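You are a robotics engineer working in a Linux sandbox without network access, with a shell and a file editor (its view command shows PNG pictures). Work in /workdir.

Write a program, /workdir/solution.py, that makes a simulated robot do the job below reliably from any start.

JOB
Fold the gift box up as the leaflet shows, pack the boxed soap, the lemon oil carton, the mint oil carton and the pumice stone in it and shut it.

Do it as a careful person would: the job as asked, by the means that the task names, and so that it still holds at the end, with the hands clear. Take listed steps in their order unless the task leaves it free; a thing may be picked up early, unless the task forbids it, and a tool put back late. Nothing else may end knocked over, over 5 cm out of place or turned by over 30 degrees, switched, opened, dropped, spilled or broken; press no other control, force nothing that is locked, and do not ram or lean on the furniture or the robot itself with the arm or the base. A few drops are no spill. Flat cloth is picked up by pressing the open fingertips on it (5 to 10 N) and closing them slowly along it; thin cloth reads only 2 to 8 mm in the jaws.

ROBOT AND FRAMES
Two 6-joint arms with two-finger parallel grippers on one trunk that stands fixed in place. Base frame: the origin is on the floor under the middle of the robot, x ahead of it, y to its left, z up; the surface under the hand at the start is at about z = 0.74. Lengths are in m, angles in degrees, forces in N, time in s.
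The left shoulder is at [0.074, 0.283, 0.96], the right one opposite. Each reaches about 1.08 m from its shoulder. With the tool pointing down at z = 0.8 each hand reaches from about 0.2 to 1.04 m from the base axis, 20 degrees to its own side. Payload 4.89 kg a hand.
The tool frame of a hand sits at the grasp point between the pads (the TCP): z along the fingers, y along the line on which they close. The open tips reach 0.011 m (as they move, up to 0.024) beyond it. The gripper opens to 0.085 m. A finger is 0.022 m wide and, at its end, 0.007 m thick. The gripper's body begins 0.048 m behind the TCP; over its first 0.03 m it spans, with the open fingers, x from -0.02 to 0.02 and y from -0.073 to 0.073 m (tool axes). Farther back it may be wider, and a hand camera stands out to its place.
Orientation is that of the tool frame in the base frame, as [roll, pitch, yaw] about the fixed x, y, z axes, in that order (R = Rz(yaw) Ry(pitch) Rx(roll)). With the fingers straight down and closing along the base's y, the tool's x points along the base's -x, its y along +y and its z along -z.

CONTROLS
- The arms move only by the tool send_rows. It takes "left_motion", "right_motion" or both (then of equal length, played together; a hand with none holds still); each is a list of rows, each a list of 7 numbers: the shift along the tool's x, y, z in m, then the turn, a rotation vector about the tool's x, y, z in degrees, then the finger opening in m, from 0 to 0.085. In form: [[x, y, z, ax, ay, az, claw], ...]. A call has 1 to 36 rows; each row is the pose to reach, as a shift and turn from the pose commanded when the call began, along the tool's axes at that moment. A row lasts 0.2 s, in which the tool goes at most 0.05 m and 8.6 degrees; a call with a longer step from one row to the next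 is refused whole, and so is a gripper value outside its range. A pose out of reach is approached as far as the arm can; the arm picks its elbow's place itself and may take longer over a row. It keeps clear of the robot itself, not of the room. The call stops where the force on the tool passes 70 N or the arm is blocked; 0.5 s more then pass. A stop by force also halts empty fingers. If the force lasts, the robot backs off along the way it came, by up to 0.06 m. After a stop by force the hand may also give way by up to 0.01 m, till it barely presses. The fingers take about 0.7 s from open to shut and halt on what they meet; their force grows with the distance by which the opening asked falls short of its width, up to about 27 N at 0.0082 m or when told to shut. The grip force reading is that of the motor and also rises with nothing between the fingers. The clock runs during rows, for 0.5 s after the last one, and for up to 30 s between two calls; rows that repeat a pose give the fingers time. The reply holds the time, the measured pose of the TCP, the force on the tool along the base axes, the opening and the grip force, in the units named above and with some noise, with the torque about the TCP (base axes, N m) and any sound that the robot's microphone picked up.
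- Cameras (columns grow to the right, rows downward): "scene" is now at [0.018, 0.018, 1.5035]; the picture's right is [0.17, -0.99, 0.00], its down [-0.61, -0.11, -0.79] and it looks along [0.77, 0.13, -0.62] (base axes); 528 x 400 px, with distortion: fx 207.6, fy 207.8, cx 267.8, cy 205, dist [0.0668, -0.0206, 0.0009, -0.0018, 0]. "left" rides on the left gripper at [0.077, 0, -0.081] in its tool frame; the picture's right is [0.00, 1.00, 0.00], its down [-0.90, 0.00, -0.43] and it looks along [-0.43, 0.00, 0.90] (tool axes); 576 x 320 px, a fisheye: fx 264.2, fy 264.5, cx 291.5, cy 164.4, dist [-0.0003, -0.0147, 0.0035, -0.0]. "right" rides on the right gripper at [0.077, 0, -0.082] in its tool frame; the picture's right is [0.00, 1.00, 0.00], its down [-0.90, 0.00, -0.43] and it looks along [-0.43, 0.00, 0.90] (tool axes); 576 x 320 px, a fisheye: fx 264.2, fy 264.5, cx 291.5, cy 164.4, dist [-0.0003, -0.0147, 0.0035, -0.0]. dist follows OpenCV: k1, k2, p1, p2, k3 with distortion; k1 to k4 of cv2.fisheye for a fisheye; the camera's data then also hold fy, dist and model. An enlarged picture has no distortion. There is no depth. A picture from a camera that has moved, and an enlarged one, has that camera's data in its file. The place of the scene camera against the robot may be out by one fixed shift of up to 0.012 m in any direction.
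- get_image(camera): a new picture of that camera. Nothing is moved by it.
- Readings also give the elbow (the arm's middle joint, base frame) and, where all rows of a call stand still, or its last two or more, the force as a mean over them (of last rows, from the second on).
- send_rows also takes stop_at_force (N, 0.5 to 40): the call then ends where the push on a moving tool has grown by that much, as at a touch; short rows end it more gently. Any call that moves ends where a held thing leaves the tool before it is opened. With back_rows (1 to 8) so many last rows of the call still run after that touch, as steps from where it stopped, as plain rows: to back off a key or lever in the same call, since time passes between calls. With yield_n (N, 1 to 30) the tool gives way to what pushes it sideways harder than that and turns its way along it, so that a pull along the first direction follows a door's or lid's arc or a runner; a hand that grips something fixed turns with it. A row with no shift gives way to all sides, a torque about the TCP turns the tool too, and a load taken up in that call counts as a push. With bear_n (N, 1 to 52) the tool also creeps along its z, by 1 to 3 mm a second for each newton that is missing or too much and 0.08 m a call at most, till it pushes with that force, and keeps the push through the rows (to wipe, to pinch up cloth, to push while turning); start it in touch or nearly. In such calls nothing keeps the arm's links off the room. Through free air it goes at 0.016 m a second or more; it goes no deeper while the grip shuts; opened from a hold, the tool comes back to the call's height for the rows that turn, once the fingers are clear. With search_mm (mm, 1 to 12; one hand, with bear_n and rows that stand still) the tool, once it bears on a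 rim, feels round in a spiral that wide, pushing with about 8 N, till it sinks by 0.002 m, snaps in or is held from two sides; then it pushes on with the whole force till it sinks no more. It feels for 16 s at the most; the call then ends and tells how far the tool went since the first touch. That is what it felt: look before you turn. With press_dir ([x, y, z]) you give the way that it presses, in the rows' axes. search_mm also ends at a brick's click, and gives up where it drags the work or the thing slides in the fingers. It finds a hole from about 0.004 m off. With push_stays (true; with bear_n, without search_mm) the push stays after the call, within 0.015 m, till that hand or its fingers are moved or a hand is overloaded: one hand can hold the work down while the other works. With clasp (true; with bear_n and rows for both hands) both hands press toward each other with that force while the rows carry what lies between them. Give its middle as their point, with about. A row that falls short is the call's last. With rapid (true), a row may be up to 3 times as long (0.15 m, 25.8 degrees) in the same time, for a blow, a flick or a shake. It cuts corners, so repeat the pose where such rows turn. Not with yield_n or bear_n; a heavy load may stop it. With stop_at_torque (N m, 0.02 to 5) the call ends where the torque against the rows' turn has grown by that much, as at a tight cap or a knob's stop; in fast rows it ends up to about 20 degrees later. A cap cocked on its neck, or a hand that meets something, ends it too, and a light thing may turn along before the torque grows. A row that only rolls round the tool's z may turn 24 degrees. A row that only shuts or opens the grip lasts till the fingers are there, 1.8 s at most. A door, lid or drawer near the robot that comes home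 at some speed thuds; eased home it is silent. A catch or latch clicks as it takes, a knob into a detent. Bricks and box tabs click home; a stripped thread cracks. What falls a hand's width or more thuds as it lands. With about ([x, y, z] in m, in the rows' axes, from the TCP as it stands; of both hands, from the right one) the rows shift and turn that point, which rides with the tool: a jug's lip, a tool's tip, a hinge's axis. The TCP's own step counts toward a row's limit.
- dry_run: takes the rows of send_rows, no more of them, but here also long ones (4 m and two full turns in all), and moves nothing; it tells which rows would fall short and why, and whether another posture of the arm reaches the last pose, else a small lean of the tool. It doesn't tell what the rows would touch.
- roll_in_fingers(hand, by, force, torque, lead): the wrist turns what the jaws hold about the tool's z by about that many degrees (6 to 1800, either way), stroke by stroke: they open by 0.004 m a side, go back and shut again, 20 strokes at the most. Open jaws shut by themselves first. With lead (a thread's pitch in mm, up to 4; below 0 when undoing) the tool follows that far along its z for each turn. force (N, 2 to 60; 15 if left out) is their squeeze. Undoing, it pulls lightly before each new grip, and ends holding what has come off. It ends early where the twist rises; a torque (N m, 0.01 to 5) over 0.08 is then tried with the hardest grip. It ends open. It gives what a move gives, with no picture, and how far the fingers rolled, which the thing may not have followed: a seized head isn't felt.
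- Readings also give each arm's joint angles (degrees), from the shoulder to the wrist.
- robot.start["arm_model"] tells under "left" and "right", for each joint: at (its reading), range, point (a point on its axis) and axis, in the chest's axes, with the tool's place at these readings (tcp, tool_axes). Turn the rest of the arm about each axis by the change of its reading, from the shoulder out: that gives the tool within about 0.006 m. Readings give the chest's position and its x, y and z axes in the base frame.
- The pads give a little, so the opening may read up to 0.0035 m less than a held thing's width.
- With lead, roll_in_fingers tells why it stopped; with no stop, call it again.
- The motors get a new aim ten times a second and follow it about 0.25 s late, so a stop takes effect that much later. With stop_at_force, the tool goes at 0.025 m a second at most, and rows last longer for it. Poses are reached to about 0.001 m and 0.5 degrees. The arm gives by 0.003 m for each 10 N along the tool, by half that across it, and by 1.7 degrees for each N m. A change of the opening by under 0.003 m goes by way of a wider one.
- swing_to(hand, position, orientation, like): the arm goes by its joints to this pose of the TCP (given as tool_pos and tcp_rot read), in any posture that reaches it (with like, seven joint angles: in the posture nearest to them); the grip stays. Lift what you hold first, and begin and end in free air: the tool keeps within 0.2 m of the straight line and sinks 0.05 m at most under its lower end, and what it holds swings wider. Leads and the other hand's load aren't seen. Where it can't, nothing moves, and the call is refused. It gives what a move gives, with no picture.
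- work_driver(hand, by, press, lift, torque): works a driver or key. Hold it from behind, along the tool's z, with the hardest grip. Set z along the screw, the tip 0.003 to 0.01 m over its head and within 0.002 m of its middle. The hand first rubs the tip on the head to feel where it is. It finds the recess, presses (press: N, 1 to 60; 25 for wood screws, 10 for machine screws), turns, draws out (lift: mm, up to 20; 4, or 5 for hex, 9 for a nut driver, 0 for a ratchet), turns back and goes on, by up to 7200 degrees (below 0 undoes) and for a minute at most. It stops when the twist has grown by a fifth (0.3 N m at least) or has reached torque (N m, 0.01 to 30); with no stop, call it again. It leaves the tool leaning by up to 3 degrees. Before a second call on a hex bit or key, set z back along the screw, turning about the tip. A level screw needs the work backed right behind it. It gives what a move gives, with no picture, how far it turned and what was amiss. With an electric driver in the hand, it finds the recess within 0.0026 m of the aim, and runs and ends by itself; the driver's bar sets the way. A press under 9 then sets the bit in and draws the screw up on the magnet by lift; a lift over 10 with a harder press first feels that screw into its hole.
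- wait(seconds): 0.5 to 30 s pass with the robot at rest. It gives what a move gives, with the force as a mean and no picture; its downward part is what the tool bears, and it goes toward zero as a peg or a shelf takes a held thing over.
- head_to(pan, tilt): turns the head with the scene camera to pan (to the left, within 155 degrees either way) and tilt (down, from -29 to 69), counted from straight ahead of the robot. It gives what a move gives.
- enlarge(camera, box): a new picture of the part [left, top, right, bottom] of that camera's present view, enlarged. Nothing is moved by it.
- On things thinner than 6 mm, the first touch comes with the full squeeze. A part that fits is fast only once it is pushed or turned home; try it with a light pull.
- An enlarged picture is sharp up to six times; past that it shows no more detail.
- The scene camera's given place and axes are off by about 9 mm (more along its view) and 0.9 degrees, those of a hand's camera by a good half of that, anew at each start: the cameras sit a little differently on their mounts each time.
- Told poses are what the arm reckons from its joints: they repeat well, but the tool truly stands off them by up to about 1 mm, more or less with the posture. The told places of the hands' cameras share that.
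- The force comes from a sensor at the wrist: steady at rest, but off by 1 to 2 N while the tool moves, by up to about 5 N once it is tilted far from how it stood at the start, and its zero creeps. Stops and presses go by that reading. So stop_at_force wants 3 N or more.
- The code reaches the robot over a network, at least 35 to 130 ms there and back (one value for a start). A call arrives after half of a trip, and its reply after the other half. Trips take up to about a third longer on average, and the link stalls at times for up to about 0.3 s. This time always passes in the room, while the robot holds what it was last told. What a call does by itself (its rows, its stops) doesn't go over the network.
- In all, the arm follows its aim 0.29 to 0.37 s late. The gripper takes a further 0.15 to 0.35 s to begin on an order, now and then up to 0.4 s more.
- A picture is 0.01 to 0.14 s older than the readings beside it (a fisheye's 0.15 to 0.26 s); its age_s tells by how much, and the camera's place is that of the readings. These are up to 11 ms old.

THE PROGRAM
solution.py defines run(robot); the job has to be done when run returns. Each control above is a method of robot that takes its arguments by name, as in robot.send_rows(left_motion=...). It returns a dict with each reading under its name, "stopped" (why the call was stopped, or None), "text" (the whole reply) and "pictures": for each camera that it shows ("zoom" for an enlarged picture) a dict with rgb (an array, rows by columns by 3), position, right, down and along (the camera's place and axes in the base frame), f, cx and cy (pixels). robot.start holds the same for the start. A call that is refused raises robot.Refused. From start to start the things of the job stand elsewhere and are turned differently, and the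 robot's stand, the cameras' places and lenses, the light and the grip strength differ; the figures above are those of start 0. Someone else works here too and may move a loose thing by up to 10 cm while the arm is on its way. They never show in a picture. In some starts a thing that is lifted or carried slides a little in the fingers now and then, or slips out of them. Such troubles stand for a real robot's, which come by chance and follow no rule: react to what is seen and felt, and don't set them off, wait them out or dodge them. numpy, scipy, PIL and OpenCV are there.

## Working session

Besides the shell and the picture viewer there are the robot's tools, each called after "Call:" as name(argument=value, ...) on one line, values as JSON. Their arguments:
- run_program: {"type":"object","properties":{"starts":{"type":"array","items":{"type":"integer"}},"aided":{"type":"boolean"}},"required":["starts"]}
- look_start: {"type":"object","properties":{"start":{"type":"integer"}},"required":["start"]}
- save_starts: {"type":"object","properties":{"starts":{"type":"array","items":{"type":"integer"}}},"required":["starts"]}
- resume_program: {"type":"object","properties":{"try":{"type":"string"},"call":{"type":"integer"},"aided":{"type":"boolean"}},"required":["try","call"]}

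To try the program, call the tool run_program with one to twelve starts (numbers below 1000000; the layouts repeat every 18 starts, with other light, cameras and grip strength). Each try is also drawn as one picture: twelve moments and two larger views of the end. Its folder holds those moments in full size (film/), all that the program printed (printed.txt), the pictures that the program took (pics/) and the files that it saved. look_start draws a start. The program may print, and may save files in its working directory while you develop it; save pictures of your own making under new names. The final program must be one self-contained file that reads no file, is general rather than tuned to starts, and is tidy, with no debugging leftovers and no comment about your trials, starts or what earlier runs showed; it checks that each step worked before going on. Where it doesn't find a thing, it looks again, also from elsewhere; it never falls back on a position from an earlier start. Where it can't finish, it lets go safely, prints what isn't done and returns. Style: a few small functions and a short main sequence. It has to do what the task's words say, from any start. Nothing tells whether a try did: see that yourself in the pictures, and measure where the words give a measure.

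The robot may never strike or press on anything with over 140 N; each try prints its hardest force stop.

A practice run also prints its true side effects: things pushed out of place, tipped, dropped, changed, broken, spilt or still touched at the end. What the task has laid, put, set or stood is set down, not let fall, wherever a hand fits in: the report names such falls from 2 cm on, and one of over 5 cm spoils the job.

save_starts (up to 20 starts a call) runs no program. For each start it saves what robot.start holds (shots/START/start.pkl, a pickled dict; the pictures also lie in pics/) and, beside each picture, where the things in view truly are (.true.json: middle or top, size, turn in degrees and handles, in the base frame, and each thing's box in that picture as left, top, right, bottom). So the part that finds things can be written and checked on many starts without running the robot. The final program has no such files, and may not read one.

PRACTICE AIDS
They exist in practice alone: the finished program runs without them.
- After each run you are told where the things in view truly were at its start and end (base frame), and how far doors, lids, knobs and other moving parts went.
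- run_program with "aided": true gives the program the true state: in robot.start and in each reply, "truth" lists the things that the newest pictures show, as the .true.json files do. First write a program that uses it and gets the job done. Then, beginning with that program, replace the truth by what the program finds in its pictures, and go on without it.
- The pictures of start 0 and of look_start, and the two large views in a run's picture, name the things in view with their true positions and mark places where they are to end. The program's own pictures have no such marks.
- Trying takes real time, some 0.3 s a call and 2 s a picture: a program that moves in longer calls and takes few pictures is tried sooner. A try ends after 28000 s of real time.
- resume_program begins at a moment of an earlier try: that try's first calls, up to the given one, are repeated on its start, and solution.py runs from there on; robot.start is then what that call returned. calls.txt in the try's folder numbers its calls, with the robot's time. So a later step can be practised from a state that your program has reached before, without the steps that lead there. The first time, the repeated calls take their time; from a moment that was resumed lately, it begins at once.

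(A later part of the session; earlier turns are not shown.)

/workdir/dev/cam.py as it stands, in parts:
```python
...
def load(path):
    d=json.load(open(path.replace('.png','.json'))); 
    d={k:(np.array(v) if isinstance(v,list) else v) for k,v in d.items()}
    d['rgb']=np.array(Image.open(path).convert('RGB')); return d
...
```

```bash
cd /workdir; cat src/c_plan.py src/d_motion.py src/e_steps.py; cat /tmp/t.py
```

```text
# ---------------------------------------------------------------- planning

# One step of the job.  `leads` and `helpers` list the ways the two hands can do it, each as a
# stack of key poses; `support` are the points of the box that have to rest on the table.
Step = namedtuple("Step", "name action result leads helpers support hands")
Choice = namedtuple("Choice", "margin hand lead helper")
NO_CHOICE = Choice(-np.inf, None, None, None)
AMPLE = 30.0


def other(hand):
    return HANDS[1 - HANDS.index(hand)]


def both_ways(keys):
    """A path as it is and with the fingers swapped."""
    return [stack(keys), stack([flipped(at) for at in keys])]


def gaps(balls, points):
    """How far each ball is from the nearest of the points in a tree."""
    return points.query(balls, distance_upper_bound=160)[0] - BALL_RADII[:balls.shape[-2]]


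def gap_between(balls, others):
    """The least gap from one hand's balls, in all their poses, to each set of the other's."""
    first, second = balls.reshape(-1, 3), others.reshape(-1, 3)
    apart = np.sqrt(np.maximum(np.sum(second ** 2, 1)[:, None] + np.sum(first ** 2, 1) - 2 * second @ first.T, 0))
    apart = (apart - np.resize(BALL_RADII, len(first))).min(1) - np.resize(BALL_RADII, len(second))
    return apart.reshape(len(others), -1).min(1)


def holds(spots, shapes):
    """Poses in which a hand can press on one of the spots, clear of the card in all these shapes."""
    poses = stack([pose((x, y, CARD), down(toward + spin, lean, toward), 0)
                   for lean in (28, 14, 42) for x, y in spots for toward in range(0, 360, 30) for spin in (0, 180)])
    card = np.vstack([card_points(shape) for shape in shapes])
    clear = gaps(posture("left", poses).balls[:, :14], cKDTree(card[card[:, 2] > 8])).min(1) > 2
    return Pose(*(column[clear, None] for column in poses))


class Room:
    """The table's near edge and what stands on the table."""

    def __init__(self, normal, offset, obstacles):
        self.normal, self.offset = np.array([*normal, 0.0]), offset
        self.obstacles = cKDTree(obstacles)
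        self.ground = cKDTree(obstacles[obstacles[:, 2] == 0, :2])

    def depth(self, points):
        """How far points lie behind the table's edge."""
        return points @ self.normal - self.offset

    def freedom(self, hand, poses):
        """For paths of key poses: the least margin to the arm's limits and the room, and the balls."""
        slack, roll, balls = posture(hand, poses)
        margin = np.minimum(slack - 12, 2 * (171 - abs(roll))).min(-1)
        margin[np.ptp(roll, axis=-1) > 150] = -np.inf
        margin[(balls[..., 4:, 2] - BALL_RADII[4:]).min((-1, -2)) < 2] = -np.inf
        open_ways = margin > 0
        if open_ways.any():
            margin[open_ways] = np.minimum(margin[open_ways], gaps(balls[open_ways], self.obstacles).min((-1, -2)))
        return np.minimum(margin, AMPLE), balls

    def choose(self, step, box):
        """The hands and the variants that do a step with most to spare."""
        best = NO_CHOICE
        if self.depth(box(step.support)).min() < 0:
            return best
        for hand in step.hands:
            margins, balls = self.freedom(hand, carried(box, step.leads))
            if margins.max() <= max(best.margin, 0):
                continue
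            if step.helpers is None:
                best = Choice(margins.max(), hand, margins.argmax(), None)
                continue
            spare, helper_balls = self.freedom(other(hand), carried(box, step.helpers))
            for lead in np.flatnonzero(margins > 0):
                ways = np.flatnonzero(spare > max(best.margin, 0))
                if margins[lead] > best.margin and len(ways):
                    apart = gap_between(balls[lead], helper_balls[ways])
                    total = np.minimum(np.minimum(spare[ways], apart), margins[lead])
                    if total.max() > best.margin:
                        best = Choice(total.max(), hand, lead, ways[total.argmax()])
        return best

    def places(self):
        """Places and turns for the box, all over the near part of the table."""
        along = np.cross(Z, self.normal)
        spots = [self.normal * (self.offset + depth) + along * shift
                 for depth in range(85, 240, 20) for shift in range(-500, 501, 25)]
        return [(x, y, yaw) for x, y, _ in spots for yaw in range(-180, 180, 15)
                if all(np.hypot(*((x, y) - SHOULDER[hand][:2])) < 1090 for hand in HANDS)]

    def elbow_room(self, places, outline):
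        """For each place of the box, the gap from its outline to the things on the table."""
        places = np.atleast_2d(places)
        c, s = cos(places[:, 2:]), sin(places[:, 2:])
        x, y = outline[:, 0], outline[:, 1]
        points = np.stack([places[:, :1] + c * x - s * y, places[:, 1:2] + s * x + c * y], axis=-1)
        return self.ground.query(points, distance_upper_bound=80)[0].min(1)

    def work_places(self, steps, outline, now):
        """Places for the box, first those from which most steps in a row can be done with room to spare."""
        places = np.array(self.places())
        places = places[self.elbow_room(places, outline) > 20]
        ranked = []
        for place in places:
            box, least, count = on_table(*place), AMPLE, 0
            for step in steps:
                margin = self.choose(step, box).margin
                if margin < 10:
                    break
                least, count = min(least, margin), count + 1
            effort = np.hypot(*(place[:2] - now[:2])) / 100 + abs(wrap(place[2] - now[2])) / 30
            if count:
                ranked.append((-count, effort - least, tuple(place)))
        return sorted(ranked)


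# ---------------------------------------------------------------- moving the arms

def between(start, end, part):
    twist = Rotation.from_matrix(start.axes.T @ end.axes).as_rotvec()
    return Pose(start.tip + part * (end.tip - start.tip), start.axes @ Rotation.from_rotvec(part * twist).as_matrix(),
                start.width + part * (end.width - start.width))


def tcp(at):
    return at.tip - at.axes[:, 2] * tip_length(at.width)


def rows_needed(start, end, stride):
    shift = max(np.linalg.norm(end.tip - start.tip), np.linalg.norm(tcp(end) - tcp(start)))
    twist = np.degrees(Rotation.from_matrix(start.axes.T @ end.axes).magnitude())
    return max(1, int(np.ceil(max(shift / stride, twist / min(8, 2 * stride)) - 1e-6)))


def row(start, end):
    twist = Rotation.from_matrix(start.axes.T @ end.axes).as_rotvec(degrees=True)
    shift = (tcp(end) - tcp(start)) @ start.axes / 1000
    return [float(value) for value in (*shift, *twist, np.clip(end.width, 0, 85) / 1000)]


class Arms:
    """Sends paths to the robot and keeps track of the poses it has been told."""

    def __init__(self, robot):
        self.robot, self.reply, self.heard = robot, robot.start, ""
        self.told = {hand: pose(Z, None, min(85, self.width(hand))) for hand in HANDS}
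        self.told = {hand: self.measured(hand) for hand in HANDS}

    def width(self, hand):
        return 1000 * self.reply[f"{hand}_width"]

    def force(self, hand):
        return np.array(self.reply.get(f"{hand}_mean force") or self.reply[f"{hand}_ft_force"])

    def measured(self, hand):
        axes = Rotation.from_euler("xyz", self.reply[f"{hand}_tcp_rot"], degrees=True).as_matrix()
        width = self.told[hand].width
        return pose(1000 * np.array(self.reply[f"{hand}_tool_pos"]) - Z * TABLE + axes[:, 2] * tip_length(width),
                    axes, width)

    def wait(self, seconds):
        self.reply = self.robot.wait(seconds=seconds)

    def move(self, paths, stride, carrying=False, **options):
        """Plays equally long paths, at most `stride` mm a row.  Tells whether a touch ended them."""
        rows, last = {hand: [] for hand in paths}, dict(self.told)
        for ends in zip(*paths.values()):
            count = max(rows_needed(last[hand], end, stride) for hand, end in zip(paths, ends))
            for hand, end in zip(paths, ends):
                rows[hand] += [between(last[hand], end, part / count) for part in range(1, count + 1)]
                last[hand] = end
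        while all(rows.values()):
            sent = {hand: rest[:36] for hand, rest in rows.items()}
            self.reply = self.robot.send_rows(**options, **{
                f"{hand}_motion": [row(self.told[hand], at) for at in part] for hand, part in sent.items()})
            self.heard += str(self.reply.get("heard") or "")
            self.told.update({hand: part[-1] for hand, part in sent.items()})
            stopped = self.reply["stopped"]
            if stopped:
                return self.after_stop(stopped, rows, stride, carrying, options)
            if "out of reach" in self.reply["text"]:
                self.told = {hand: self.measured(hand) for hand in HANDS}
                raise Trouble("a pose was out of reach")
            rows = {hand: rest[36:] for hand, rest in rows.items()}
        return False

    def after_stop(self, stopped, rows, stride, carrying, options):
        """Card that slides off the fingers also stops a call; then the rest of it is played."""
        done = re.search(r"row (\d+)", stopped)
        done = int(done.group(1)) if done else 1
        for hand, rest in rows.items():
            self.told[hand] = rest[min(done, len(rest)) - 1]
        self.told = {hand: self.measured(hand) for hand in HANDS}
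        if "as was asked" in stopped:
            return True
        if carrying or "left the tool" not in stopped:
            raise Trouble(stopped)
        return self.move({hand: rest[min(done, len(rest) - 1):] for hand, rest in rows.items()}, stride, **options)

    def press(self, hand, direction, newtons, seconds, **options):
        """Pushes with a set force from where the hand stands."""
        at = self.told[hand]
        self.move({hand: [at] * round(5 * seconds)}, 5, bear_n=newtons,
                  press_dir=[float(value) for value in direction @ at.axes], **options)
        self.told[hand] = self.measured(hand)

    def settle(self, hand):
        """In free air, where a hand follows its orders, takes out what pressing has added to them."""
        told, measured = self.told[hand], self.measured(hand)
        part = 0.9 if np.linalg.norm(measured.tip - told.tip) > 1.5 else 0.3
        self.told[hand] = between(told, measured, part)


class Hand:
    """One arm, commanded in a frame of the box, with its fingers either way round."""

    def __init__(self, arms, name, frame, flip=False):
        self.arms, self.name, self.frame, self.flip = arms, name, frame, flip

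    def within(self, frame):
        return Hand(self.arms, self.name, self.frame(frame), self.flip)

    def world(self, path):
        return [self.frame(flipped(at) if self.flip else at) for at in path]

    def local(self, at):
        return self.frame.inverse()(flipped(at) if self.flip else at)

    def where(self):
        return self.local(self.arms.measured(self.name))

    def force(self):
        return self.arms.force(self.name) @ self.frame.axes

    def go(self, path, stride, **options):
        return self.arms.move({self.name: self.world(path)}, stride, **options)

    def fly(self, path, stride=20, **options):
        """A move that ends in free air."""
        self.go(path, stride, **options)
        self.arms.settle(self.name)

    def touch(self, at, stride, newtons=3):
        """Goes toward a pose and tells whether something stopped it."""
        return self.go([at], stride, stop_at_force=newtons)

    def press(self, direction, newtons, seconds, **options):
        self.arms.press(self.name, self.frame.axes @ direction, newtons, seconds, **options)

    def grip(self, width):
        """Sets the opening, with the TCP kept still, and returns what it then reads."""
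        at = self.arms.told[self.name]
        at = pose(tcp(at) + at.axes[:, 2] * tip_length(width), at.axes, width)
        self.arms.move({self.name: [at] * 5}, 20)
        return self.arms.width(self.name)


def sweep(hand, stops):
    """Poses from stop to stop, with the last joint turning evenly and so within its range."""
    path = []
    for start, end in zip(stops, stops[1:]):
        rolls = posture(hand, stack([start, end])).roll
        tilt = np.degrees(np.linalg.norm(end.axes[:, 2] - start.axes[:, 2]))
        count = int(max(np.linalg.norm(end.tip - start.tip) / 36, (np.ptp(rolls) + tilt) / 7)) + 1
        for part in np.arange(1, count + 1) / count:
            def mix(first, second):
                return first + part * (second - first)
            path.append(rolled_to(hand, mix(start.tip, end.tip), unit(mix(start.axes[:, 2], end.axes[:, 2])),
                                  mix(*rolls), mix(start.width, end.width)))
    return path


def free_way(hand, start, end, things, other_balls):
    """A path through the air that keeps clear of the things and the other arm, or None."""
    def clearance(path):
        slack, _, balls = posture(hand, stack(path))
        return np.min([slack + 5, gaps(balls, things).min(1), gap_between(other_balls, balls),
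                       (balls[..., 2] - BALL_RADII).min(1)], axis=0)

    needed = min(15, clearance([start, end]).min() - 1)
    random = np.random.default_rng(0)
    for attempt in range(300):
        stops = [start, end]
        if attempt:
            homeward = unit((SHOULDER[hand] - end.tip) * [1, 1, 0])
            spread = min(20 + 2 * attempt, 130)
            detours = [random.normal(0, spread, 3) * [1, 1, 0.5] + (Z + homeward / 2) * spread for _ in stops]
            stops[1:1] = [at._replace(tip=at.tip + detour) for at, detour in zip(stops, detours)]
        path = sweep(hand, stops)
        if clearance(path).min() >= needed:
            return path
    return None


# ---------------------------------------------------------------- the steps of the job

FLOOR_SPOTS = [(0, 0), (-35, 0), (35, 0), (0, 35), (0, -25), (-35, 30), (35, 30), (-35, -25), (35, -25)]
LID_SPOTS = [(0, 180), (-30, 180), (30, 180), (0, 205), (0, 155)]
FLOOR_SUPPORT = np.array([(x, y, 0) for x in (-80, 80) for y in (-66, 66)], float)
LID_SUPPORT = np.vstack([FLOOR_SUPPORT, [(-80, 235, 0), (80, 235, 0)]])
SLOTS = {"boxed soap": (-37, -19), "pumice stone": (43, -19),
         "lemon oil carton": (-41, 34), "mint oil carton": (41, 34)}


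def list_steps():
    """The steps in the leaflet's order."""
    steps, shape = [], dict(FLAT)

    def add(name, action, result, leads, spots=None, passing=None, support=FLOOR_SUPPORT, helpers=None):
        shapes = [dict(shape), {**shape, **(passing or {})}, {**shape, **result}]
        shape.update(result)
        helpers = holds(spots, shapes) if spots else helpers
        steps.append(Step(name, action, result, stack(leads), helpers, support))

    def add_crease(name, length, top, rest, spots, support=FLOOR_SUPPORT):
        start = corner_at(length + 9, 0, 1, yaw=SKEW)
        keys = [raised(start, 70), start, push_pose(length, 60), push_pose(length, top)]
        add(f"fold the {name}", None, {name: rest}, both_ways([panel_frame(name)(at) for at in keys]),
            spots, {name: top}, support)

    for side in HANDS:
        add_crease(f"{side} side", 43.3, 143, 83, FLOOR_SPOTS)
    for (s, side), (t, end) in itertools.product(((1, "right"), (-1, "left")), ((-1, "front"), (1, "back"))):
        approach, push, bend, _ = ear_paths(s, t)
        name = f"{side} {end} ear"
        add(f"fold the {name}", None, {name: 86}, both_ways([*approach, push[-1], bend[3], bend[-1]]),
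            FLOOR_SPOTS, {name: 150})
    add_crease("front", 92, 92, 45, FLOOR_SPOTS)
    approach, rise, over, squeeze = roll_paths()
    add("roll the inner wall in", None, {"front": 89, "rim": 86, "inner": 93, "left side": 89, "right side": 89,
                                         "left front ear": 90, "right front ear": 90},
        both_ways([approach[0], rise[-1], over[-1], squeeze[2], squeeze[-1]]), FLOOR_SPOTS, {"front": 90, "rim": 80})
    for side in HANDS:
        add_crease(f"{side} wing", 35, 135, 84, LID_SPOTS, LID_SUPPORT)
    add_crease("flap", 34.5, 105, 50, LID_SPOTS, LID_SUPPORT)
    add("raise the back wall", None, {"back": 39},
        [way for s in (-1, 1) for way in both_ways([backed(wing_grip(s, 0, 30), 60)] + [wing_grip(s, back) for back in (0, 30, 60, 90)])],
        FLOOR_SPOTS, {"back": 90})
    add("pack", None, {}, both_ways([pose((x, y, z), down(180), 40) for x, y in SLOTS.values() for z in (18, 90)]))
    approach, over = lid_paths()
    add("shut the box", None, {"back": 88, "lid": 92, "flap": 86},
        both_ways([*approach, over[2], over[5], lid_straddle(90, 61)]),
        helpers=stack(both_ways([front_push((0, -74, 38), 35), flap_push(60, 35, 29, 20), flap_push(80, 108, 16)])))
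    return steps
for f in 'a_geometry b_paths c_plan e_steps'.split(): exec(open(f'/workdir/src/{f}.py').read())
import json,time,sys
steps=list_steps(); print([(s.name,None if s.helpers is None else len(s.helpers.tip)) for s in steps])
def room(i):
    T={}
    for c in ['scene','left','right']:
        for t in json.load(open(f'/workdir/shots/{i}/pics/000_{c}.true.json'))['things']: T[t['name']]=t
    b=T['gift box']; g=T.get('goods board')
    if g is None: g={'centre':list(np.mean([T[n]['centre'] for n in SLOTS if n in T],0)),'yaw':0,'size':[.23,.23]}
    F=on_table(g['centre'][0]*1000,g['centre'][1]*1000,g['yaw'])
    a,c=g['size'][0]*500,g['size'][1]*500
    P=[F([(x,y,z) for x in np.linspace(-a,a,23) for y in np.linspace(-c,c,23)]) for z in (0,9)]
    n,o=((1,0),690 if i==3 else 595) if i!=9 else ((cos(42),-sin(42)),650)
    return Room(n,o,np.vstack(P)),np.array([b['centre'][0]*1000,b['centre'][1]*1000,b['yaw']])
for i in map(int,sys.argv[1:]):
    R,now=room(i); shape=dict(FLAT); k=0; print('start',i,now)
    while k<len(steps):
        t=time.time(); r=R.work_places(steps[k:],card_points(shape),now)
        if not r: print('  none for',steps[k].name); n=1
        else:
            n=-r[0][0]; now=np.array(r[0][2]); print('  ',np.round(now),n,sum(x[0]==r[0][0] for x in r),'%.0fs'%(time.time()-t))
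            for s in steps[k:k+n]:
                c=R.choose(s,on_table(*now)); h='' 
                if c.helper is not None:
                    z=-s.helpers.axes[c.helper,0][:,2]; h=(s.helpers.tip[c.helper,0,:2].round(),round(bearing(z)),round(np.degrees(np.arccos(z[2]))))
                print('     ',s.name,round(c.margin),c.hand,c.lead,h)
        for s in steps[k:k+n]: shape.update(s.result)
        k+=n
```

```bash
cd /workdir; cat dev/lib1.py dev/ops3.py dev/ops4.py dev/m1.py dev/m2.py dev/m_close_ok.py
```

```text
import numpy as np, cv2, json, pickle
from scipy.spatial.transform import Rotation as Rot
L,Rr='left','right'
def rpy(r): return Rot.from_euler('xyz', r, degrees=True).as_matrix()
def rot(axis,deg):
    a=np.array(axis,float); return Rot.from_rotvec(a/np.linalg.norm(a)*np.radians(deg)).as_matrix()
def down(yaw,lean=0,to=0):
    """tool x along yaw; body leaning by lean toward direction to"""
    c,s=np.cos(np.radians(yaw)),np.sin(np.radians(yaw))
    return rot([-np.sin(np.radians(to)),np.cos(np.radians(to)),0],lean)@np.array([[c,s,0],[s,-c,0],[0,0,-1.]])
def ext(w): return np.interp(w,[0,20,40,60,85],[24.2,24.2,22.6,19.1,11.2])
cosd=lambda a:np.cos(np.radians(a)); sind=lambda a:np.sin(np.radians(a))
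class Arms:
    """mm, poses of the finger tips in the frame (O,B)"""
    def __init__(s,robot):
        s.robot=robot; s.r=robot.start; s.O=np.zeros(3); s.B=np.eye(3); s.p={}; s.R={}; s.w={}; s.fl={L:np.eye(3),Rr:np.eye(3)}
        for h in (L,Rr): s.sync(h); s.w[h]=min(85,s.r[h+'_width']*1000)
    def sync(s,h): s.p[h]=np.array(s.r[h+'_tool_pos'])*1000; s.R[h]=rpy(s.r[h+'_tcp_rot'])
    def frame(s,x,y,yaw,z=740): s.O=np.array([x,y,z]); s.B=rot([0,0,1],yaw)
    def tip(s,h,meas=False):
        p,R=(np.array(s.r[h+'_tool_pos'])*1000,rpy(s.r[h+'_tcp_rot'])) if meas else (s.p[h],s.R[h])
        return s.B.T@(p+R[:,2]*ext(s.w[h])-s.O),s.B.T@R@s.fl[h],s.w[h]
    def force(s,h): return s.B.T@np.array(s.r[h+'_ft_force'])
    def run(s,paths,v=30,va=8,**k):
        """paths: hand -> list of (tip,R,w), same length"""
        cur={h:s.tip(h) for h in paths}; rows={h:[] for h in paths}
        for i in range(len(next(iter(paths.values())))):
            seg={};n=1
            for h in paths:
                q=list(paths[h][i])+[None,None]; p0,R0,w0=cur[h]
                p1=p0 if q[0] is None else np.array(q[0],float); R1=R0 if q[1] is None else q[1]; w1=w0 if q[2] is None else q[2]
                rv=Rot.from_matrix(R0.T@R1).as_rotvec(); seg[h]=(p0,p1,R0,rv,w0,w1); cur[h]=(p1,R1,w1)
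                n=max(n,int(np.ceil(max(np.linalg.norm(p1-p0)/v,np.degrees(np.linalg.norm(rv))/va)-1e-6)))
            for h,(p0,p1,R0,rv,w0,w1) in seg.items():
                for j in range(1,n+1):
                    R=s.B@R0@Rot.from_rotvec(rv*j/n).as_matrix()@s.fl[h]; w=w0+(w1-w0)*j/n
                    rows[h].append((s.O+s.B@(p0+(p1-p0)*j/n)-R[:,2]*ext(w),R,w))
        N=len(rows[h])
        for a in range(0,N,36):
            m={h+'_motion':[[float(x) for x in list(s.R[h].T@(q-s.p[h])/1000)+list(Rot.from_matrix(s.R[h].T@Q).as_rotvec(degrees=True))+[min(.085,max(0,w/1000))]] for q,Q,w in rows[h][a:a+36]] for h in rows}
            s.r=s.robot.send_rows(**m,**k)
            for h in rows: s.p[h],s.R[h],s.w[h]=rows[h][a:a+36][-1]
            for h in rows:
                if np.linalg.norm(s.r[h+'_ft_force'])<3.5:
                    e=np.array(s.r[h+'_tool_pos'])*1000-s.p[h]; s.p[h]=s.p[h]+e*(.9 if np.linalg.norm(e)>1.5 else .3)
                    s.R[h]=s.R[h]@Rot.from_rotvec(.4*Rot.from_matrix(s.R[h].T@rpy(s.r[h+'_tcp_rot'])).as_rotvec()).as_matrix()
            if 'out of reach' in s.r['text']: print(s.r['text'][:300]); raise SystemExit
            if s.r['stopped'] or 'bear_n' in k:
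                for h in rows: s.p[h]=np.array(s.r[h+'_tool_pos'])*1000
                if s.r['stopped']:
                    if 'as was asked' not in s.r['stopped']: print('STOP',s.r['stopped'])
                    for h in rows: s.sync(h)
                    break
        extra=[l for l in s.r['text'].split('\n') if not l.startswith(('stops so','t:','left_','right_','chest','head','left joints','right joints','truth','stopped in','stops so far'))]
        if extra: print('  >>',extra)
        return s.r
    def go(s,h,p=None,R=None,w=None,**k): return s.run({h:[(p,R,w)]},**k)
    def wait(s,t=.5): s.r=s.robot.wait(seconds=t); return s.r
    def zoom(s,p=(0,0,20),half=150):
        P=s.robot.start['pictures']['scene'] if 'scene' in s.robot.start['pictures'] else None
        if P is None:
            if not hasattr(s,'P'): s.P=s.robot.get_image(camera='scene')['pictures']['scene']
            P=s.P
        X=(s.O+s.B@np.array(p,float))/1000-P['position']; z=X@P['along']; a,b=X@P['right']/z,X@P['down']/z
        g=1+P['dist'][0]*(a*a+b*b); x,y=P['cx']+P['f']*a*g,P['cy']+P['f']*b*g; d=half/1000*P['f']/z
        s.robot.enlarge(camera='scene',box=[int(x-d*1.3),int(y-d),int(x+d*1.3),int(y+d)])
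    def T(s):
        s.TT=getattr(s,'TT',{})
        for t in s.r.get('truth',[]): s.TT[t['name']]=t
        return {t['name']:t for t in s.r.get('truth',[])}
    def boxframe(s):
        b=s.T()['gift box']; s.frame(b['centre'][0]*1000,b['centre'][1]*1000,b['yaw'])
    def show(s,tag,*hs):
        T=s.T(); ab=lambda n:''.join(x[0] for x in n.split()[2:]).upper()+('d' if n.endswith('lid') else '')
        o=tag+' '+' '.join(f"{ab(n)}={T[n]['now']:.0f}" for n in sorted(T) if 'now' in T[n] and abs(T[n]['now'])>.5)
        if 'gift box' in T:
            b=T['gift box']; d=s.B.T@(np.array(b['centre'])*1000-s.O); o+=f" | box {d[0]:.0f},{d[1]:.0f},{d[2]:.0f} y{b['yaw']:.0f} t{b['tilt']}"
        for h in hs: o+=" | %s %.1f,%.1f,%.1f F %.1f,%.1f,%.1f"%(h[0],*s.tip(h,True)[0],*s.force(h))
        print(o)
    def press(s,h,d,n,rows):
        d=s.R[h].T@s.B@np.array(d,float)
        return s.run({h:[(None,)]*rows},bear_n=n,press_dir=[float(x) for x in d])
    def hold(s,h,n=12,rows=5):
        d=s.R[h].T@np.array([0,0,-1.])
        return s.run({h:[(None,)]*rows},bear_n=n,push_stays=True,press_dir=[float(x) for x in d])

Z=np.array([0,0,1.])
def lift(A,h,o,az,Lp):
    F=rot(Z,az); o=np.array(o,float)
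    W=lambda p,R,w=40:(o+F@np.array(p,float),F@R,w)
    x0=Lp+11+9; R0=rot(Z,4)@down(0)
    A.run({h:[W((x0,0,90),R0),W((x0,0,7),R0)]})
    A.run({h:[W((x0,0,-3),R0)]},stop_at_force=3,v=3)
    z=A.tip(h)[0][2]+.7; A.run({h:[W((x0,0,z),R0)]})
    A.run({h:[W((x0-16,0,z),R0)]},stop_at_force=3,v=1.5); A.show('edge',h)
    e=(F.T@(A.tip(h)[0]-o))[0]-11-26*sind(4)
    def pose(x,zz,roll,yaw,lean,side):
        R=rot([0,1,0],lean)@rot(Z,yaw)@rot([1,0,0],roll)@down(0)
        return W(np.array([x,side*26,zz])-R@np.array([-11,-26*side,0]),R)
    drop=lambda t:Lp-np.sqrt(Lp**2-t*t)
    P=[pose(e-3.5,z,0,4,0,1)]*2+[pose(e-4-drop(t),z+t,np.degrees(t/52),4,0,1) for t in (2.5,5,7.5,10)]
    P+=[pose(e-4-drop(10)+k,z+10,11,y,0,1) for y,k in((2,0),(0,0),(-2,1),(-4,3))]
    A.run({h:P}); A.show('over',h)
    return W,e,z
def raise_flap(A,h,o,az,Lp,top,N=11,r=None):
    W,e,z=lift(A,h,o,az,Lp); r=r or Lp-9
    x0=e-Lp
    def pose(a,r,lean,k):
        R=rot([0,1,0],lean)@rot(Z,-4*k)@rot([1,0,0],11*k)@down(0)
        if a<=60: c=np.array([x0+r*cosd(a),-26,z+r*sind(a)])-R@np.array([-11,26,-9])
        else: c=np.array([r*cosd(a)+1.5*sind(a),-26,1.4+r*sind(a)-1.5*cosd(a)])-R@np.array([-11,26,0])
        return W(c,R)
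    A.run({h:[pose(a,Lp-3.5+(a-16)/20,min(25,a-12),min(1,(60-a)/20)) for a in (16,20,24,28,32,36,40,45,50,55,60)]+[pose(a,r,25,0) for a in list(range(62,top,8))+[top]]}); N and A.press(h,rot(Z,az)@[-sind(top),0,cosd(top)],N,25); A.show('top',h)
    A.run({h:[pose(a,r,25,0) for a in (135,120,105,90,75,60) if a<top+1]+[W((35,0,70),down(0,25,0),0)]}); A.show('rel',h)
def fold_ear(A,h,s,t,flip=0):
    az=90-90*s; yaw=-90+flip
    def pose(u,v,z,lean,w=0): return ((s*(u+w/2),t*v,z),down(yaw,lean,az),w)
    def arc(a,r=39):
        u=90-r*sind(a); return pose(u,68.2+r*cosd(a)+12.3,15,0,np.interp(a,[110,135],[104,96])-u)
    A.run({h:[pose(128,108,70,20),pose(125,108,12,20)]})
    A.run({h:[pose(*q) for q in [(100,108,12,20),(82,108,12,20),(66,100,12,12),(60,90,14,0)]]},v=6); A.show(' p1',h)
    A.run({h:[pose(51,90,15,0,53)]*3+[arc(a) for a in range(90,151,6)]},v=5); A.wait(4); A.show(' top',h)
    A.run({h:[arc(a) for a in (138,126,114,102,90,80)]+[pose(51,90,70,0,53)]},v=10); A.show('rel')
def fold_front(A,h):
    Lp=92
    W,e,z=lift(A,h,(0,-71.6,0),-90,Lp)
    x0=e-Lp
    def pose(a,r,lean,k):
        R=rot([0,1,0],lean)@rot(Z,-4*k)@rot([1,0,0],11*k)@down(0)
        return W(np.array([x0+r*cosd(a),-26,z+r*sind(a)])-R@np.array([-11,26,-9]),R)
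    A.run({h:[pose(a,Lp-3.5-(a-6)/6,min(30,(a-6)*1.5),min(1,(40-a)/15)) for a in (8,10,13,16,19,22,26,30,35,40)]}); A.show('40',h)
    for a in (55,70,85,92):
        A.run({h:[pose(a,80,30,0)]},v=6); A.show(f'{a}',h)
    A.zoom((0,-60,30),120)
def roll(A,h):
    def pose(v,z,lean,w,edge=0,u=0):
        """inner finger's tip edge (0 pad side, 7 back side) at v,z"""
        R=down(0,lean,-90); y=rot([1,0,0],lean)@np.array([0,1.,0])
        return (np.array([u,v,z])-y*(w/2+edge),R,w)
    A.run({h:[((0,-150,45),down(-90,30,-90),40),pose(-150,45,30,40,7)]}); A.show('back',h)
    A.run({h:[pose(-71.6-80*cosd(a)-1.5,1.4+80*sind(a),30,40,7) for a in (35,45,55,65,75,85,92)]},v=8); A.show('up',h)
    for th in (15,30,45,60,70,80):
        c=np.interp(th,[45,80],[2,-2])
        A.run({h:[pose(-71.6+c+39*sind(th)-1.4*cosd(th),44.4+39*cosd(th)+1.4*sind(th),np.interp(th,[15,80],[30,10]),40,7)]},v=4); A.show(str(th),h)
    for v,z,lean,o in ((-42,44,8,80),(-42,38,4,80),(-42,32,0,80),(-42,26,0,77),(-43,20,0,75),(-44,15,0,74),(-48,13,0,73),(-52,13,0,73),(-56,14,0,73),(-60,15,0,73),(-64,16,0,73)):
        A.run({h:[pose(v,z,lean,v+o)]+[(None,)]*2},v=4); A.show(f'{v} {z}'+' w %.1f f %.1f'%(A.r[h+'_width']*1000,A.r[h+'_finger_force']),h)
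    A.zoom((0,-50,30),110)
    A.run({h:[(None,None,0)]*6}); A.show('shut w %.1f'%(A.r[h+'_width']*1000),h)
    A.run({h:[(None,None,30)]*5+[((0,-68,90),None,30)]}); A.show('rel',h); A.zoom((0,-50,30),110)
def lidpose(b,l):
    Q=rot([1,0,0],b+l); return np.array([0,71.6+42.9*cosd(b),1.4+42.9*sind(b)]),Q
def raise_lid(A,h):
    def grip(a,w=0,back=0):
        o,Q=lidpose(a,0); R=Q@down(90,45,90); return (o+Q@np.array([-88.5,80,14])-R[:,2]*back,R,w)
    A.run({h:[grip(0,30,60),grip(0,30)]}); A.run({h:[(None,None,0)]*6}); A.show('grip %.1f'%(A.r[h+'_width']*1000),L,Rr)
    A.run({h:[grip(a) for a in range(5,91,5)]}); A.wait(4); A.show('90',L,Rr)
    A.run({h:[grip(a) for a in range(85,54,-5)]+[grip(55,30)]*4+[grip(55,30,60)]}); A.show('rel',L,Rr)
def corner(b,l,lean=None,s=62,w=70):
    o,Q=lidpose(b,l)
    if lean is None:
        B=np.array([0,74,36.]); c=o+Q@[0,0,-1.4]; d=Q[:,1]; k=(B-c)@d
        s=k+np.sqrt(w*w-np.sum((B-c)**2)+k*k); a=c+s*d; lean=np.degrees(np.arctan2(a[2]-B[2],B[1]-a[1]))
    a=o+Q@[0,s,-1.4]
    return (a+w/2*np.array([0,cosd(lean),-sind(lean)]),down(180,lean,90),w)
def tuck(l,f,r=24,lean=18,off=0):
    o,Q=lidpose(90,l); c=o+Q@[0,133,0]+Q@rot([1,0,0],f)@[0,r,-1.4-off]
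    R=down(-90,lean,-90); return (c+R[:,0]*11,R,0)
def shut(A,h,g,p,R,f0):
    Rs=down(-90,35,-90)
    A.run({g:[(None,None,24)]*5+[(p-R[:,2]*110,R,24),((0,-105,90),Rs,0),((0,-95,32),),(np.array([0,-74,38])+Rs[:,0]*11,)]})
    A.run({h:[((0,310,120),down(180,60,90),70),((0,290,68),),((0,225,62),)]})
    for b,l,s,lean in ((50,0,115,60),(70,3,110,58),(88,6,100,55),(90,15,75,52),(90,25,62,50)):
        A.run({h:[corner(b,l,lean,s)]},v=8); A.show(f'{b} {l}',h,g)
    A.run({h:[corner(90,40)]},v=8); A.show('40',h,g)
    for l in (50,58,65): A.run({h:[corner(90,l)]},v=6); A.show(f'{l}',h)
    A.run({g:[((0,-105,40),),((0,-105,80),down(-90,18,-90),0),tuck(65,f0,off=12)]}); A.show('pre',h,g)
    for f in (f0+5,75,85,95,103):
        A.run({g:[tuck(65+(f>80)*(f-80)/5,f)],h:[corner(90,65+(f>80)*(f-80)/5)]},v=4); A.show(f'f{f}',h,g)
    A.zoom((0,0,50),120)
    for l in (73,76,78):
        A.run({g:[tuck(l,103,r=22-(l-73)*1.5)],h:[corner(90,l)]},v=3); A.show(f'{l}',h,g)
    A.run({g:[((0,-100,70),)]}); A.show('off',h)
    for l in (82,86,90): A.run({h:[corner(90,l)]},v=3); A.show(f'{l}',h)
    A.run({g:[((0,-90,80),),((0,-45,75),),((0,-45,53),)]}); A.press(g,(0,0,-1),10,30); A.show('press',h,g)
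    A.run({g:[((0,-50,120),)],h:[((0,70,120),)]},v=10); A.show('rel'); A.wait(5); A.show('5'); A.wait(25); A.show('30')
    A.zoom((0,0,50),120)
def run(robot):
    A=Arms(robot); A.boxframe()
    A.run({L:[((0,40,60),down(-90),85),((0,40,6),)]})
    A.hold(L,8)
    p=A.tip(L)[0]; tgt=A.B.T@(np.array([660+40,200,740])-A.O); tgt[2]=p[2]
    A.run({L:[(tgt,down(-101))]},v=4,va=1.5,bear_n=8)
    A.go(L,A.tip(L)[0]+[0,0,80]); A.boxframe()
    for s,h,g in((-1,L,Rr),(1,Rr,L)):
        az=90+90*s; lean=30
        A.run({h:[((s*165,0,120),down(az+180),40)],g:[((-s*30,0,120),down(az,lean,az),0)]})
        A.go(g,(-s*30,0,12)); A.hold(g,22)
        raise_flap(A,h,(s*91.5,0,0),90-90*s,43.3,143)
        fold_ear(A,h,s,-1); fold_ear(A,h,s,1); A.zoom()
        A.run({h:[((s*100,0,120),)],g:[((-s*35,0,120),)]}); A.boxframe()
    A.run({L:[((0,-180,120),down(-90),40)],Rr:[((20,30,120),down(0,30,0),0)]})
    A.go(Rr,(20,30,12)); A.hold(Rr,22)
    fold_front(A,L)
def run(robot):
    A=Arms(robot); A.boxframe(); A.w[L]=40; A.w[Rr]=0; A.show('s',L,Rr)
    A.run({L:[((0,-105,62),),((0,-135,50),)]})
    roll(A,L)
def run(robot):
    A=Arms(robot); A.w[L]=70; A.w[Rr]=0; A.boxframe(); A.show('s',L,Rr); h,g=L,Rr
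    A.run({g:[((0,-110,40),),((0,-120,125),down(-90,18,-90),0)]}); A.show('left',h)
    A.O=A.O+A.B@[0,-7,0]
    def cor(l,w):
        p,R,w=corner(90,l,w=w); return (p+[0,-2,0],R,w)
    A.run({h:[cor(62,70)]},v=2); A.show('seat',h)
    A.run({g:[tuck(60,35,off=20,r=29)]})
    for l,f,r in((60,45,29),(60,60,27),(60,75,25),(61,90,23),(62,108,21)):
        A.run({g:[tuck(l,f,r=r)]},v=3); A.show(f'arc{f}',h,g)
    for l,r,w in ((66,21,67),(71,21,64),(76,20,61),(80,16,61)):
        A.run({g:[tuck(l,108,r=r)]*2,h:[cor(l+1,w)]*2},v=3); A.show(f'{l}',h,g)
    A.run({h:[cor(84,61)]},v=3); A.show('83',h,g)
    A.zoom((0,0,50),120)
    A.run({g:[((0,-100,70),)]}); A.show('off',h)
    for l in (86,90): A.run({h:[cor(l,61)]},v=3); A.show(f'{l}',h)
    A.run({g:[((0,-90,80),),((0,-45,75),),((0,-45,53),)]}); A.press(g,(0,0,-1),10,30); A.show('press',h,g)
    A.run({g:[((0,-50,120),)],h:[((0,70,120),)]},v=10); A.show('rel'); A.wait(5); A.show('5'); A.wait(25); A.show('30');A.wait(30); A.show('60')
    A.zoom((0,0,50),120)
```

```bash
cd /workdir; cat dev/cam.py dev/sheet.py dev/lay.py; ls runs; python3 - <<'E'
import json
d=json.load(open('shots/13/pics/000_scene.true.json'))
for t in d['things']: print(t)
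E
```

```text
import numpy as np, cv2, json
from PIL import Image
def load(path):
    d=json.load(open(path.replace('.png','.json'))); 
    d={k:(np.array(v) if isinstance(v,list) else v) for k,v in d.items()}
    d['rgb']=np.array(Image.open(path).convert('RGB')); return d
def project(p,X):
    X=np.asarray(X,float)-p['position']
    x,y,z=X@p['right'],X@p['down'],X@p['along']
    m=p.get('model')
    if m=='fisheye':
        r=np.hypot(x,y)+1e-12; t=np.arctan2(r,z); k=p['dist']
        td=t*(1+k[0]*t**2+k[1]*t**4+k[2]*t**6+k[3]*t**8); a,b=x/r*td,y/r*td
    else:
        a,b=x/z,y/z
        if m=='radial':
            k=p['dist']; r2=a*a+b*b; g=1+k[0]*r2+k[1]*r2**2+k[4]*r2**3
            a,b=a*g+2*k[2]*a*b+k[3]*(r2+2*a*a),b*g+k[2]*(r2+2*b*b)+2*k[3]*a*b
    return np.stack([p['cx']+p['f']*a,p['cy']+p.get('fy',p['f'])*b],-1)
def ortho(p,c,yaw,u0,u1,v0,v1,res,z):
    u,v=np.meshgrid(np.arange(u0,u1,res),np.arange(v1,v0,-res))
    cs,sn=np.cos(np.radians(yaw)),np.sin(np.radians(yaw))
    X=np.stack([c[0]+cs*u-sn*v,c[1]+sn*u+cs*v,np.full_like(u,z)],-1)
    q=project(p,X).astype(np.float32)
    return cv2.remap(p['rgb'],q[...,0],q[...,1],cv2.INTER_CUBIC)
import sys,glob,os
from PIL import Image,ImageDraw
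d=sys.argv[1] if len(sys.argv)>1 and sys.argv[1]!='-' else max(glob.glob('runs/*'),key=os.path.getmtime)
sc=float(sys.argv[2]) if len(sys.argv)>2 else .75
f=[x for x in sorted(glob.glob(d+'/pics/*.png')) if not os.path.basename(x).startswith('000') and not x.endswith('scene.png')]
if len(sys.argv)>3: f=eval('f['+sys.argv[3]+']')
w,h=int(528*sc),int(400*sc); nc=min(len(f),max(1,1600//w))
W=Image.new('RGB',(w*nc,h*((len(f)+nc-1)//nc)))
for i,x in enumerate(f):
    m=Image.open(x); m.thumbnail((w,h)); ImageDraw.Draw(m).text((3,3),os.path.basename(x)[:-4],fill='yellow'); W.paste(m,(w*(i%nc),h*(i//nc)))
W.save('dev/o.png'); print(d,len(f))
import sys; sys.path.insert(0,'dev')
from cam import *
W=Image.new('RGB',(6*320,3*330))
for i in range(18):
    p=load(f'shots/{i}/pics/000_scene.png')
    # image: right = -y, up = +x
    o=np.ascontiguousarray(ortho(p,(0,0),-90,-.9,.7,-0.15,1.5,.005,.74)) if i!=9 else np.ascontiguousarray(ortho(p,(0,0),-90,-.6,1.,-0.15,1.5,.005,.74))
    u0=-.9 if i!=9 else -.6
    px=lambda x,y:(int((-y-u0)/.005),int((1.5-x)/.005))
    for s in (1,-1): cv2.circle(o,px(.06,s*.42),int(.927/.005),(255,0,0) if s<0 else (0,0,255),1)
    for x in (.5,.6,1.0): cv2.line(o,px(x,1),px(x,-1),(255,255,0),1)
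    cv2.line(o,px(0,0),px(1.5,0),(255,255,0),1)
    cv2.putText(o,str(i),(5,20),0,.7,(255,255,255),2)
    W.paste(Image.fromarray(o),(320*(i%6),330*(i//6)))
W.save('dev/o.png')
002_start1
003_start0
004_start9
005_start0
006_start0
007_start13
008_start13
009_start13
010_start13
011_start13
012_start13
013_start13
014_start15
015_start13
016_start13
017_start13
018_start13
019_start13
020_start13
021_start13
022_start13
023_start13
024_start13
025_start13
026_start13
027_start13
028_start13
029_start13
030_start13
031_start13
032_start13
033_start13
034_start13
035_start13
036_start13
037_start13
038_start13
039_start13
040_start13
041_start13
042_start13
043_start13
{'name': 'gift box', 'centre': [0.739, 0.205, 0.741], 'size': [0.183, 0.143, 0.003], 'yaw': -79.0, 'tilt': 0, 'foot_top_z': [0.74, 0.743], 'box': [217, 204, 255, 227]}
{'name': 'boxed soap', 'centre': [0.951, -0.003, 0.762], 'size': [0.072, 0.046, 0.026], 'yaw': -88.0, 'tilt': 0, 'foot_top_z': [0.749, 0.775], 'box': [271, 184, 283, 192]}
{'name': 'gift box inside', 'top': [0.74, 0.205, 0.743], 'size': [0.156, 0.106], 'yaw': -79.0}
{'name': 'lemon oil carton', 'centre': [0.837, 0.001, 0.764], 'size': [0.068, 0.03, 0.03], 'yaw': -8.0, 'tilt': 0, 'foot_top_z': [0.749, 0.779], 'box': [272, 195, 280, 207]}
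{'name': 'mint oil carton', 'centre': [0.833, -0.094, 0.764], 'size': [0.068, 0.03, 0.03], 'yaw': 3.0, 'tilt': 0, 'foot_top_z': [0.749, 0.779], 'box': [290, 195, 297, 208]}
{'name': 'pumice stone', 'centre': [0.948, -0.113, 0.76], 'size': [0.058, 0.038, 0.023], 'yaw': -12.0, 'tilt': 0, 'foot_top_z': [0.749, 0.772], 'box': [292, 185, 299, 194]}
{'name': 'gift box inner wall', 'centre': [0.599, 0.178, 0.741], 'handles': [[0.586, 0.176, 0.741]], 'moves': 'turns', 'axis': [-0.19, 0.98, 0.0], 'pivot': [0.619, 0.182, 0.741], 'now': -0.0, 'shut_open': [90.0, 0.0], 'box': [217, 231, 256, 242]}
{'name': 'gift box wall top', 'centre': [0.623, 0.183, 0.741], 'moves': 'turns', 'axis': [-0.19, 0.98, 0.0], 'pivot': [0.626, 0.183, 0.741], 'now': -0.0, 'shut_open': [90.0, 0.0], 'box': [217, 230, 255, 235]}
{'name': 'gift box left front ear', 'centre': [0.624, 0.298, 0.741], 'handles': [[0.605, 0.285, 0.741]], 'moves': 'turns', 'axis': [-0.19, 0.98, 0.0], 'pivot': [0.65, 0.304, 0.741], 'now': -0.0, 'shut_open': [90.0, 0.0], 'box': [208, 226, 217, 236]}
{'name': 'goods board', 'centre': [0.89, -0.051, 0.744], 'size': [0.22, 0.24, 0.009], 'yaw': -92.0, 'tilt': 0, 'foot_top_z': [0.74, 0.749], 'box': [264, 183, 306, 214]}
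{'name': 'gift box front wall', 'centre': [0.647, 0.187, 0.741], 'moves': 'turns', 'axis': [-0.19, 0.98, 0.0], 'pivot': [0.668, 0.191, 0.741], 'now': -0.0, 'shut_open': [90.0, 0.0], 'box': [217, 223, 256, 234]}
{'name': 'gift box right front ear', 'centre': [0.666, 0.076, 0.741], 'handles': [[0.645, 0.076, 0.741]], 'moves': 'turns', 'axis': [-0.19, 0.98, 0.0], 'pivot': [0.693, 0.08, 0.741], 'now': -0.0, 'shut_open': [90.0, 0.0], 'box': [256, 222, 264, 232]}
{'name': 'gift box right side', 'centre': [0.76, 0.094, 0.741], 'moves': 'turns', 'axis': [-0.98, -0.19, 0.0], 'pivot': [0.756, 0.115, 0.741], 'now': 0.0, 'shut_open': [90.0, 0.0], 'box': [252, 203, 263, 223]}
{'name': 'gift box left side', 'centre': [0.717, 0.316, 0.741], 'moves': 'turns', 'axis': [0.98, 0.19, 0.0], 'pivot': [0.721, 0.295, 0.741], 'now': 0.0, 'shut_open': [90.0, 0.0], 'box': [208, 207, 219, 228]}
{'name': 'gift box right back ear', 'centre': [0.851, 0.111, 0.741], 'handles': [[0.868, 0.119, 0.741]], 'moves': 'turns', 'axis': [0.19, -0.98, 0.0], 'pivot': [0.827, 0.106, 0.741], 'now': 0.0, 'shut_open': [90.0, 0.0], 'box': [252, 198, 260, 204]}
```

```bash
cd /workdir; sed -i 's/support=FLOOR_SUPPORT, helpers=None):/support=FLOOR_SUPPORT, helpers=None, hands=HANDS):/; s/helpers, support))$/helpers, support, hands))/' src/e_steps.py; export OMP_NUM_THREADS=1; time python3 /tmp/t.py 13 3 9
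```

```text
[('fold the left side', 467), ('fold the right side', 363), ('fold the right front ear', 406), ('fold the right back ear', 384), ('fold the left front ear', 360), ('fold the left back ear', 340), ('fold the front', 202), ('roll the inner wall in', 90), ('fold the left wing', 306), ('fold the right wing', 280), ('fold the flap', 246), ('raise the back wall', 80), ('pack', None), ('shut the box', 2)]
start 13 [739. 205. -79.]
   [680. 200. -75.] 9 9 12s
      fold the left side 30 left 0 (array([0., 0.]), 0, 28)
      fold the right side 19 left 0 (array([  0., -25.]), -90, 42)
      fold the right front ear 30 right 0 (array([-35.,   0.]), 90, 28)
      fold the right back ear 24 left 0 (array([  0., -25.]), -120, 42)
      fold the left front ear 30 left 0 (array([35.,  0.]), 0, 28)
      fold the left back ear 30 left 0 (array([35.,  0.]), 0, 28)
      fold the front 30 left 0 (array([35.,  0.]), 0, 28)
      roll the inner wall in 21 right 0 (array([-35.,  30.]), 60, 42)
      fold the left wing 26 left 0 (array([  0., 155.]), -30, 42)
   [740. 200.  15.] 5 11 2s
      fold the right wing 30 left 1 (array([-30., 180.]), -150, 28)
      fold the flap 30 left 0 (array([-30., 180.]), -150, 28)
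      raise the back wall 26 left 2 (array([-35., -25.]), 180, 14)
      pack 30 left 0 
      shut the box 30 left 0 (array([  0., -83.]), -90, 35)
start 3 [826. 244.  27.]
   [ 775.  275. -105.] 7 1 2s
      fold the left side 30 left 0 (array([0., 0.]), -30, 28)
      fold the right side 30 right 0 (array([0., 0.]), -120, 28)
      fold the right front ear 11 right 0 (array([0., 0.]), 180, 28)
      fold the right back ear 14 left 0 (array([-35., -25.]), -60, 42)
      fold the left front ear 30 left 0 (array([35.,  0.]), 0, 28)
      fold the left back ear 28 left 0 (array([35.,  0.]), 0, 28)
      fold the front 30 left 0 (array([35.,  0.]), 0, 28)
   [775. 200. -75.] 1 1 1s
      roll the inner wall in 11 right 0 (array([35., 30.]), 120, 42)
   [915. 175.  45.] 3 1 1s
      fold the left wing 25 right 0 (array([  0., 180.]), 0, 28)
      fold the right wing 26 left 0 (array([-30., 180.]), 180, 28)
      fold the flap 19 left 0 (array([-30., 180.]), -150, 28)
  none for raise the back wall
   [815. 175.   0.] 2 12 2s
      pack 30 left 0 
      shut the box 30 left 0 (array([  0., -83.]), -90, 35)
start 9 [ 787. -351. -157.]
   [ 745. -301.  -90.] 7 1 4s
      fold the left side 20 left 0 (array([0., 0.]), 0, 28)
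      fold the right side 30 right 0 (array([  0., -25.]), -120, 28)
      fold the right front ear 30 right 0 (array([-35., -25.]), 180, 28)
      fold the right back ear 30 right 0 (array([-35., -25.]), 180, 28)
      fold the left front ear 10 left 0 (array([0., 0.]), 0, 28)
      fold the left back ear 15 right 0 (array([0., 0.]), -90, 42)
      fold the front 29 left 0 (array([0., 0.]), 30, 28)
   [ 745. -301.  -45.] 2 16 1s
      roll the inner wall in 11 right 0 (array([ 0., 35.]), 150, 28)
      fold the left wing 30 left 0 (array([  0., 180.]), -30, 28)
   [ 829. -208.  135.] 2 29 1s
      fold the right wing 30 left 0 (array([  0., 180.]), 120, 28)
      fold the flap 30 right 0 (array([ 30., 180.]), -30, 28)
   [ 728. -319. -150.] 2 3 2s
      raise the back wall 20 right 2 (array([-35.,   0.]), -90, 28)
      pack 30 right 0 
   [ 762. -282. -180.] 1 12 1s
      shut the box 18 right 1 (array([  0., -83.]), -90, 35)
real	0m32.038s
user	0m31.241s
sys	0m0.716s
```

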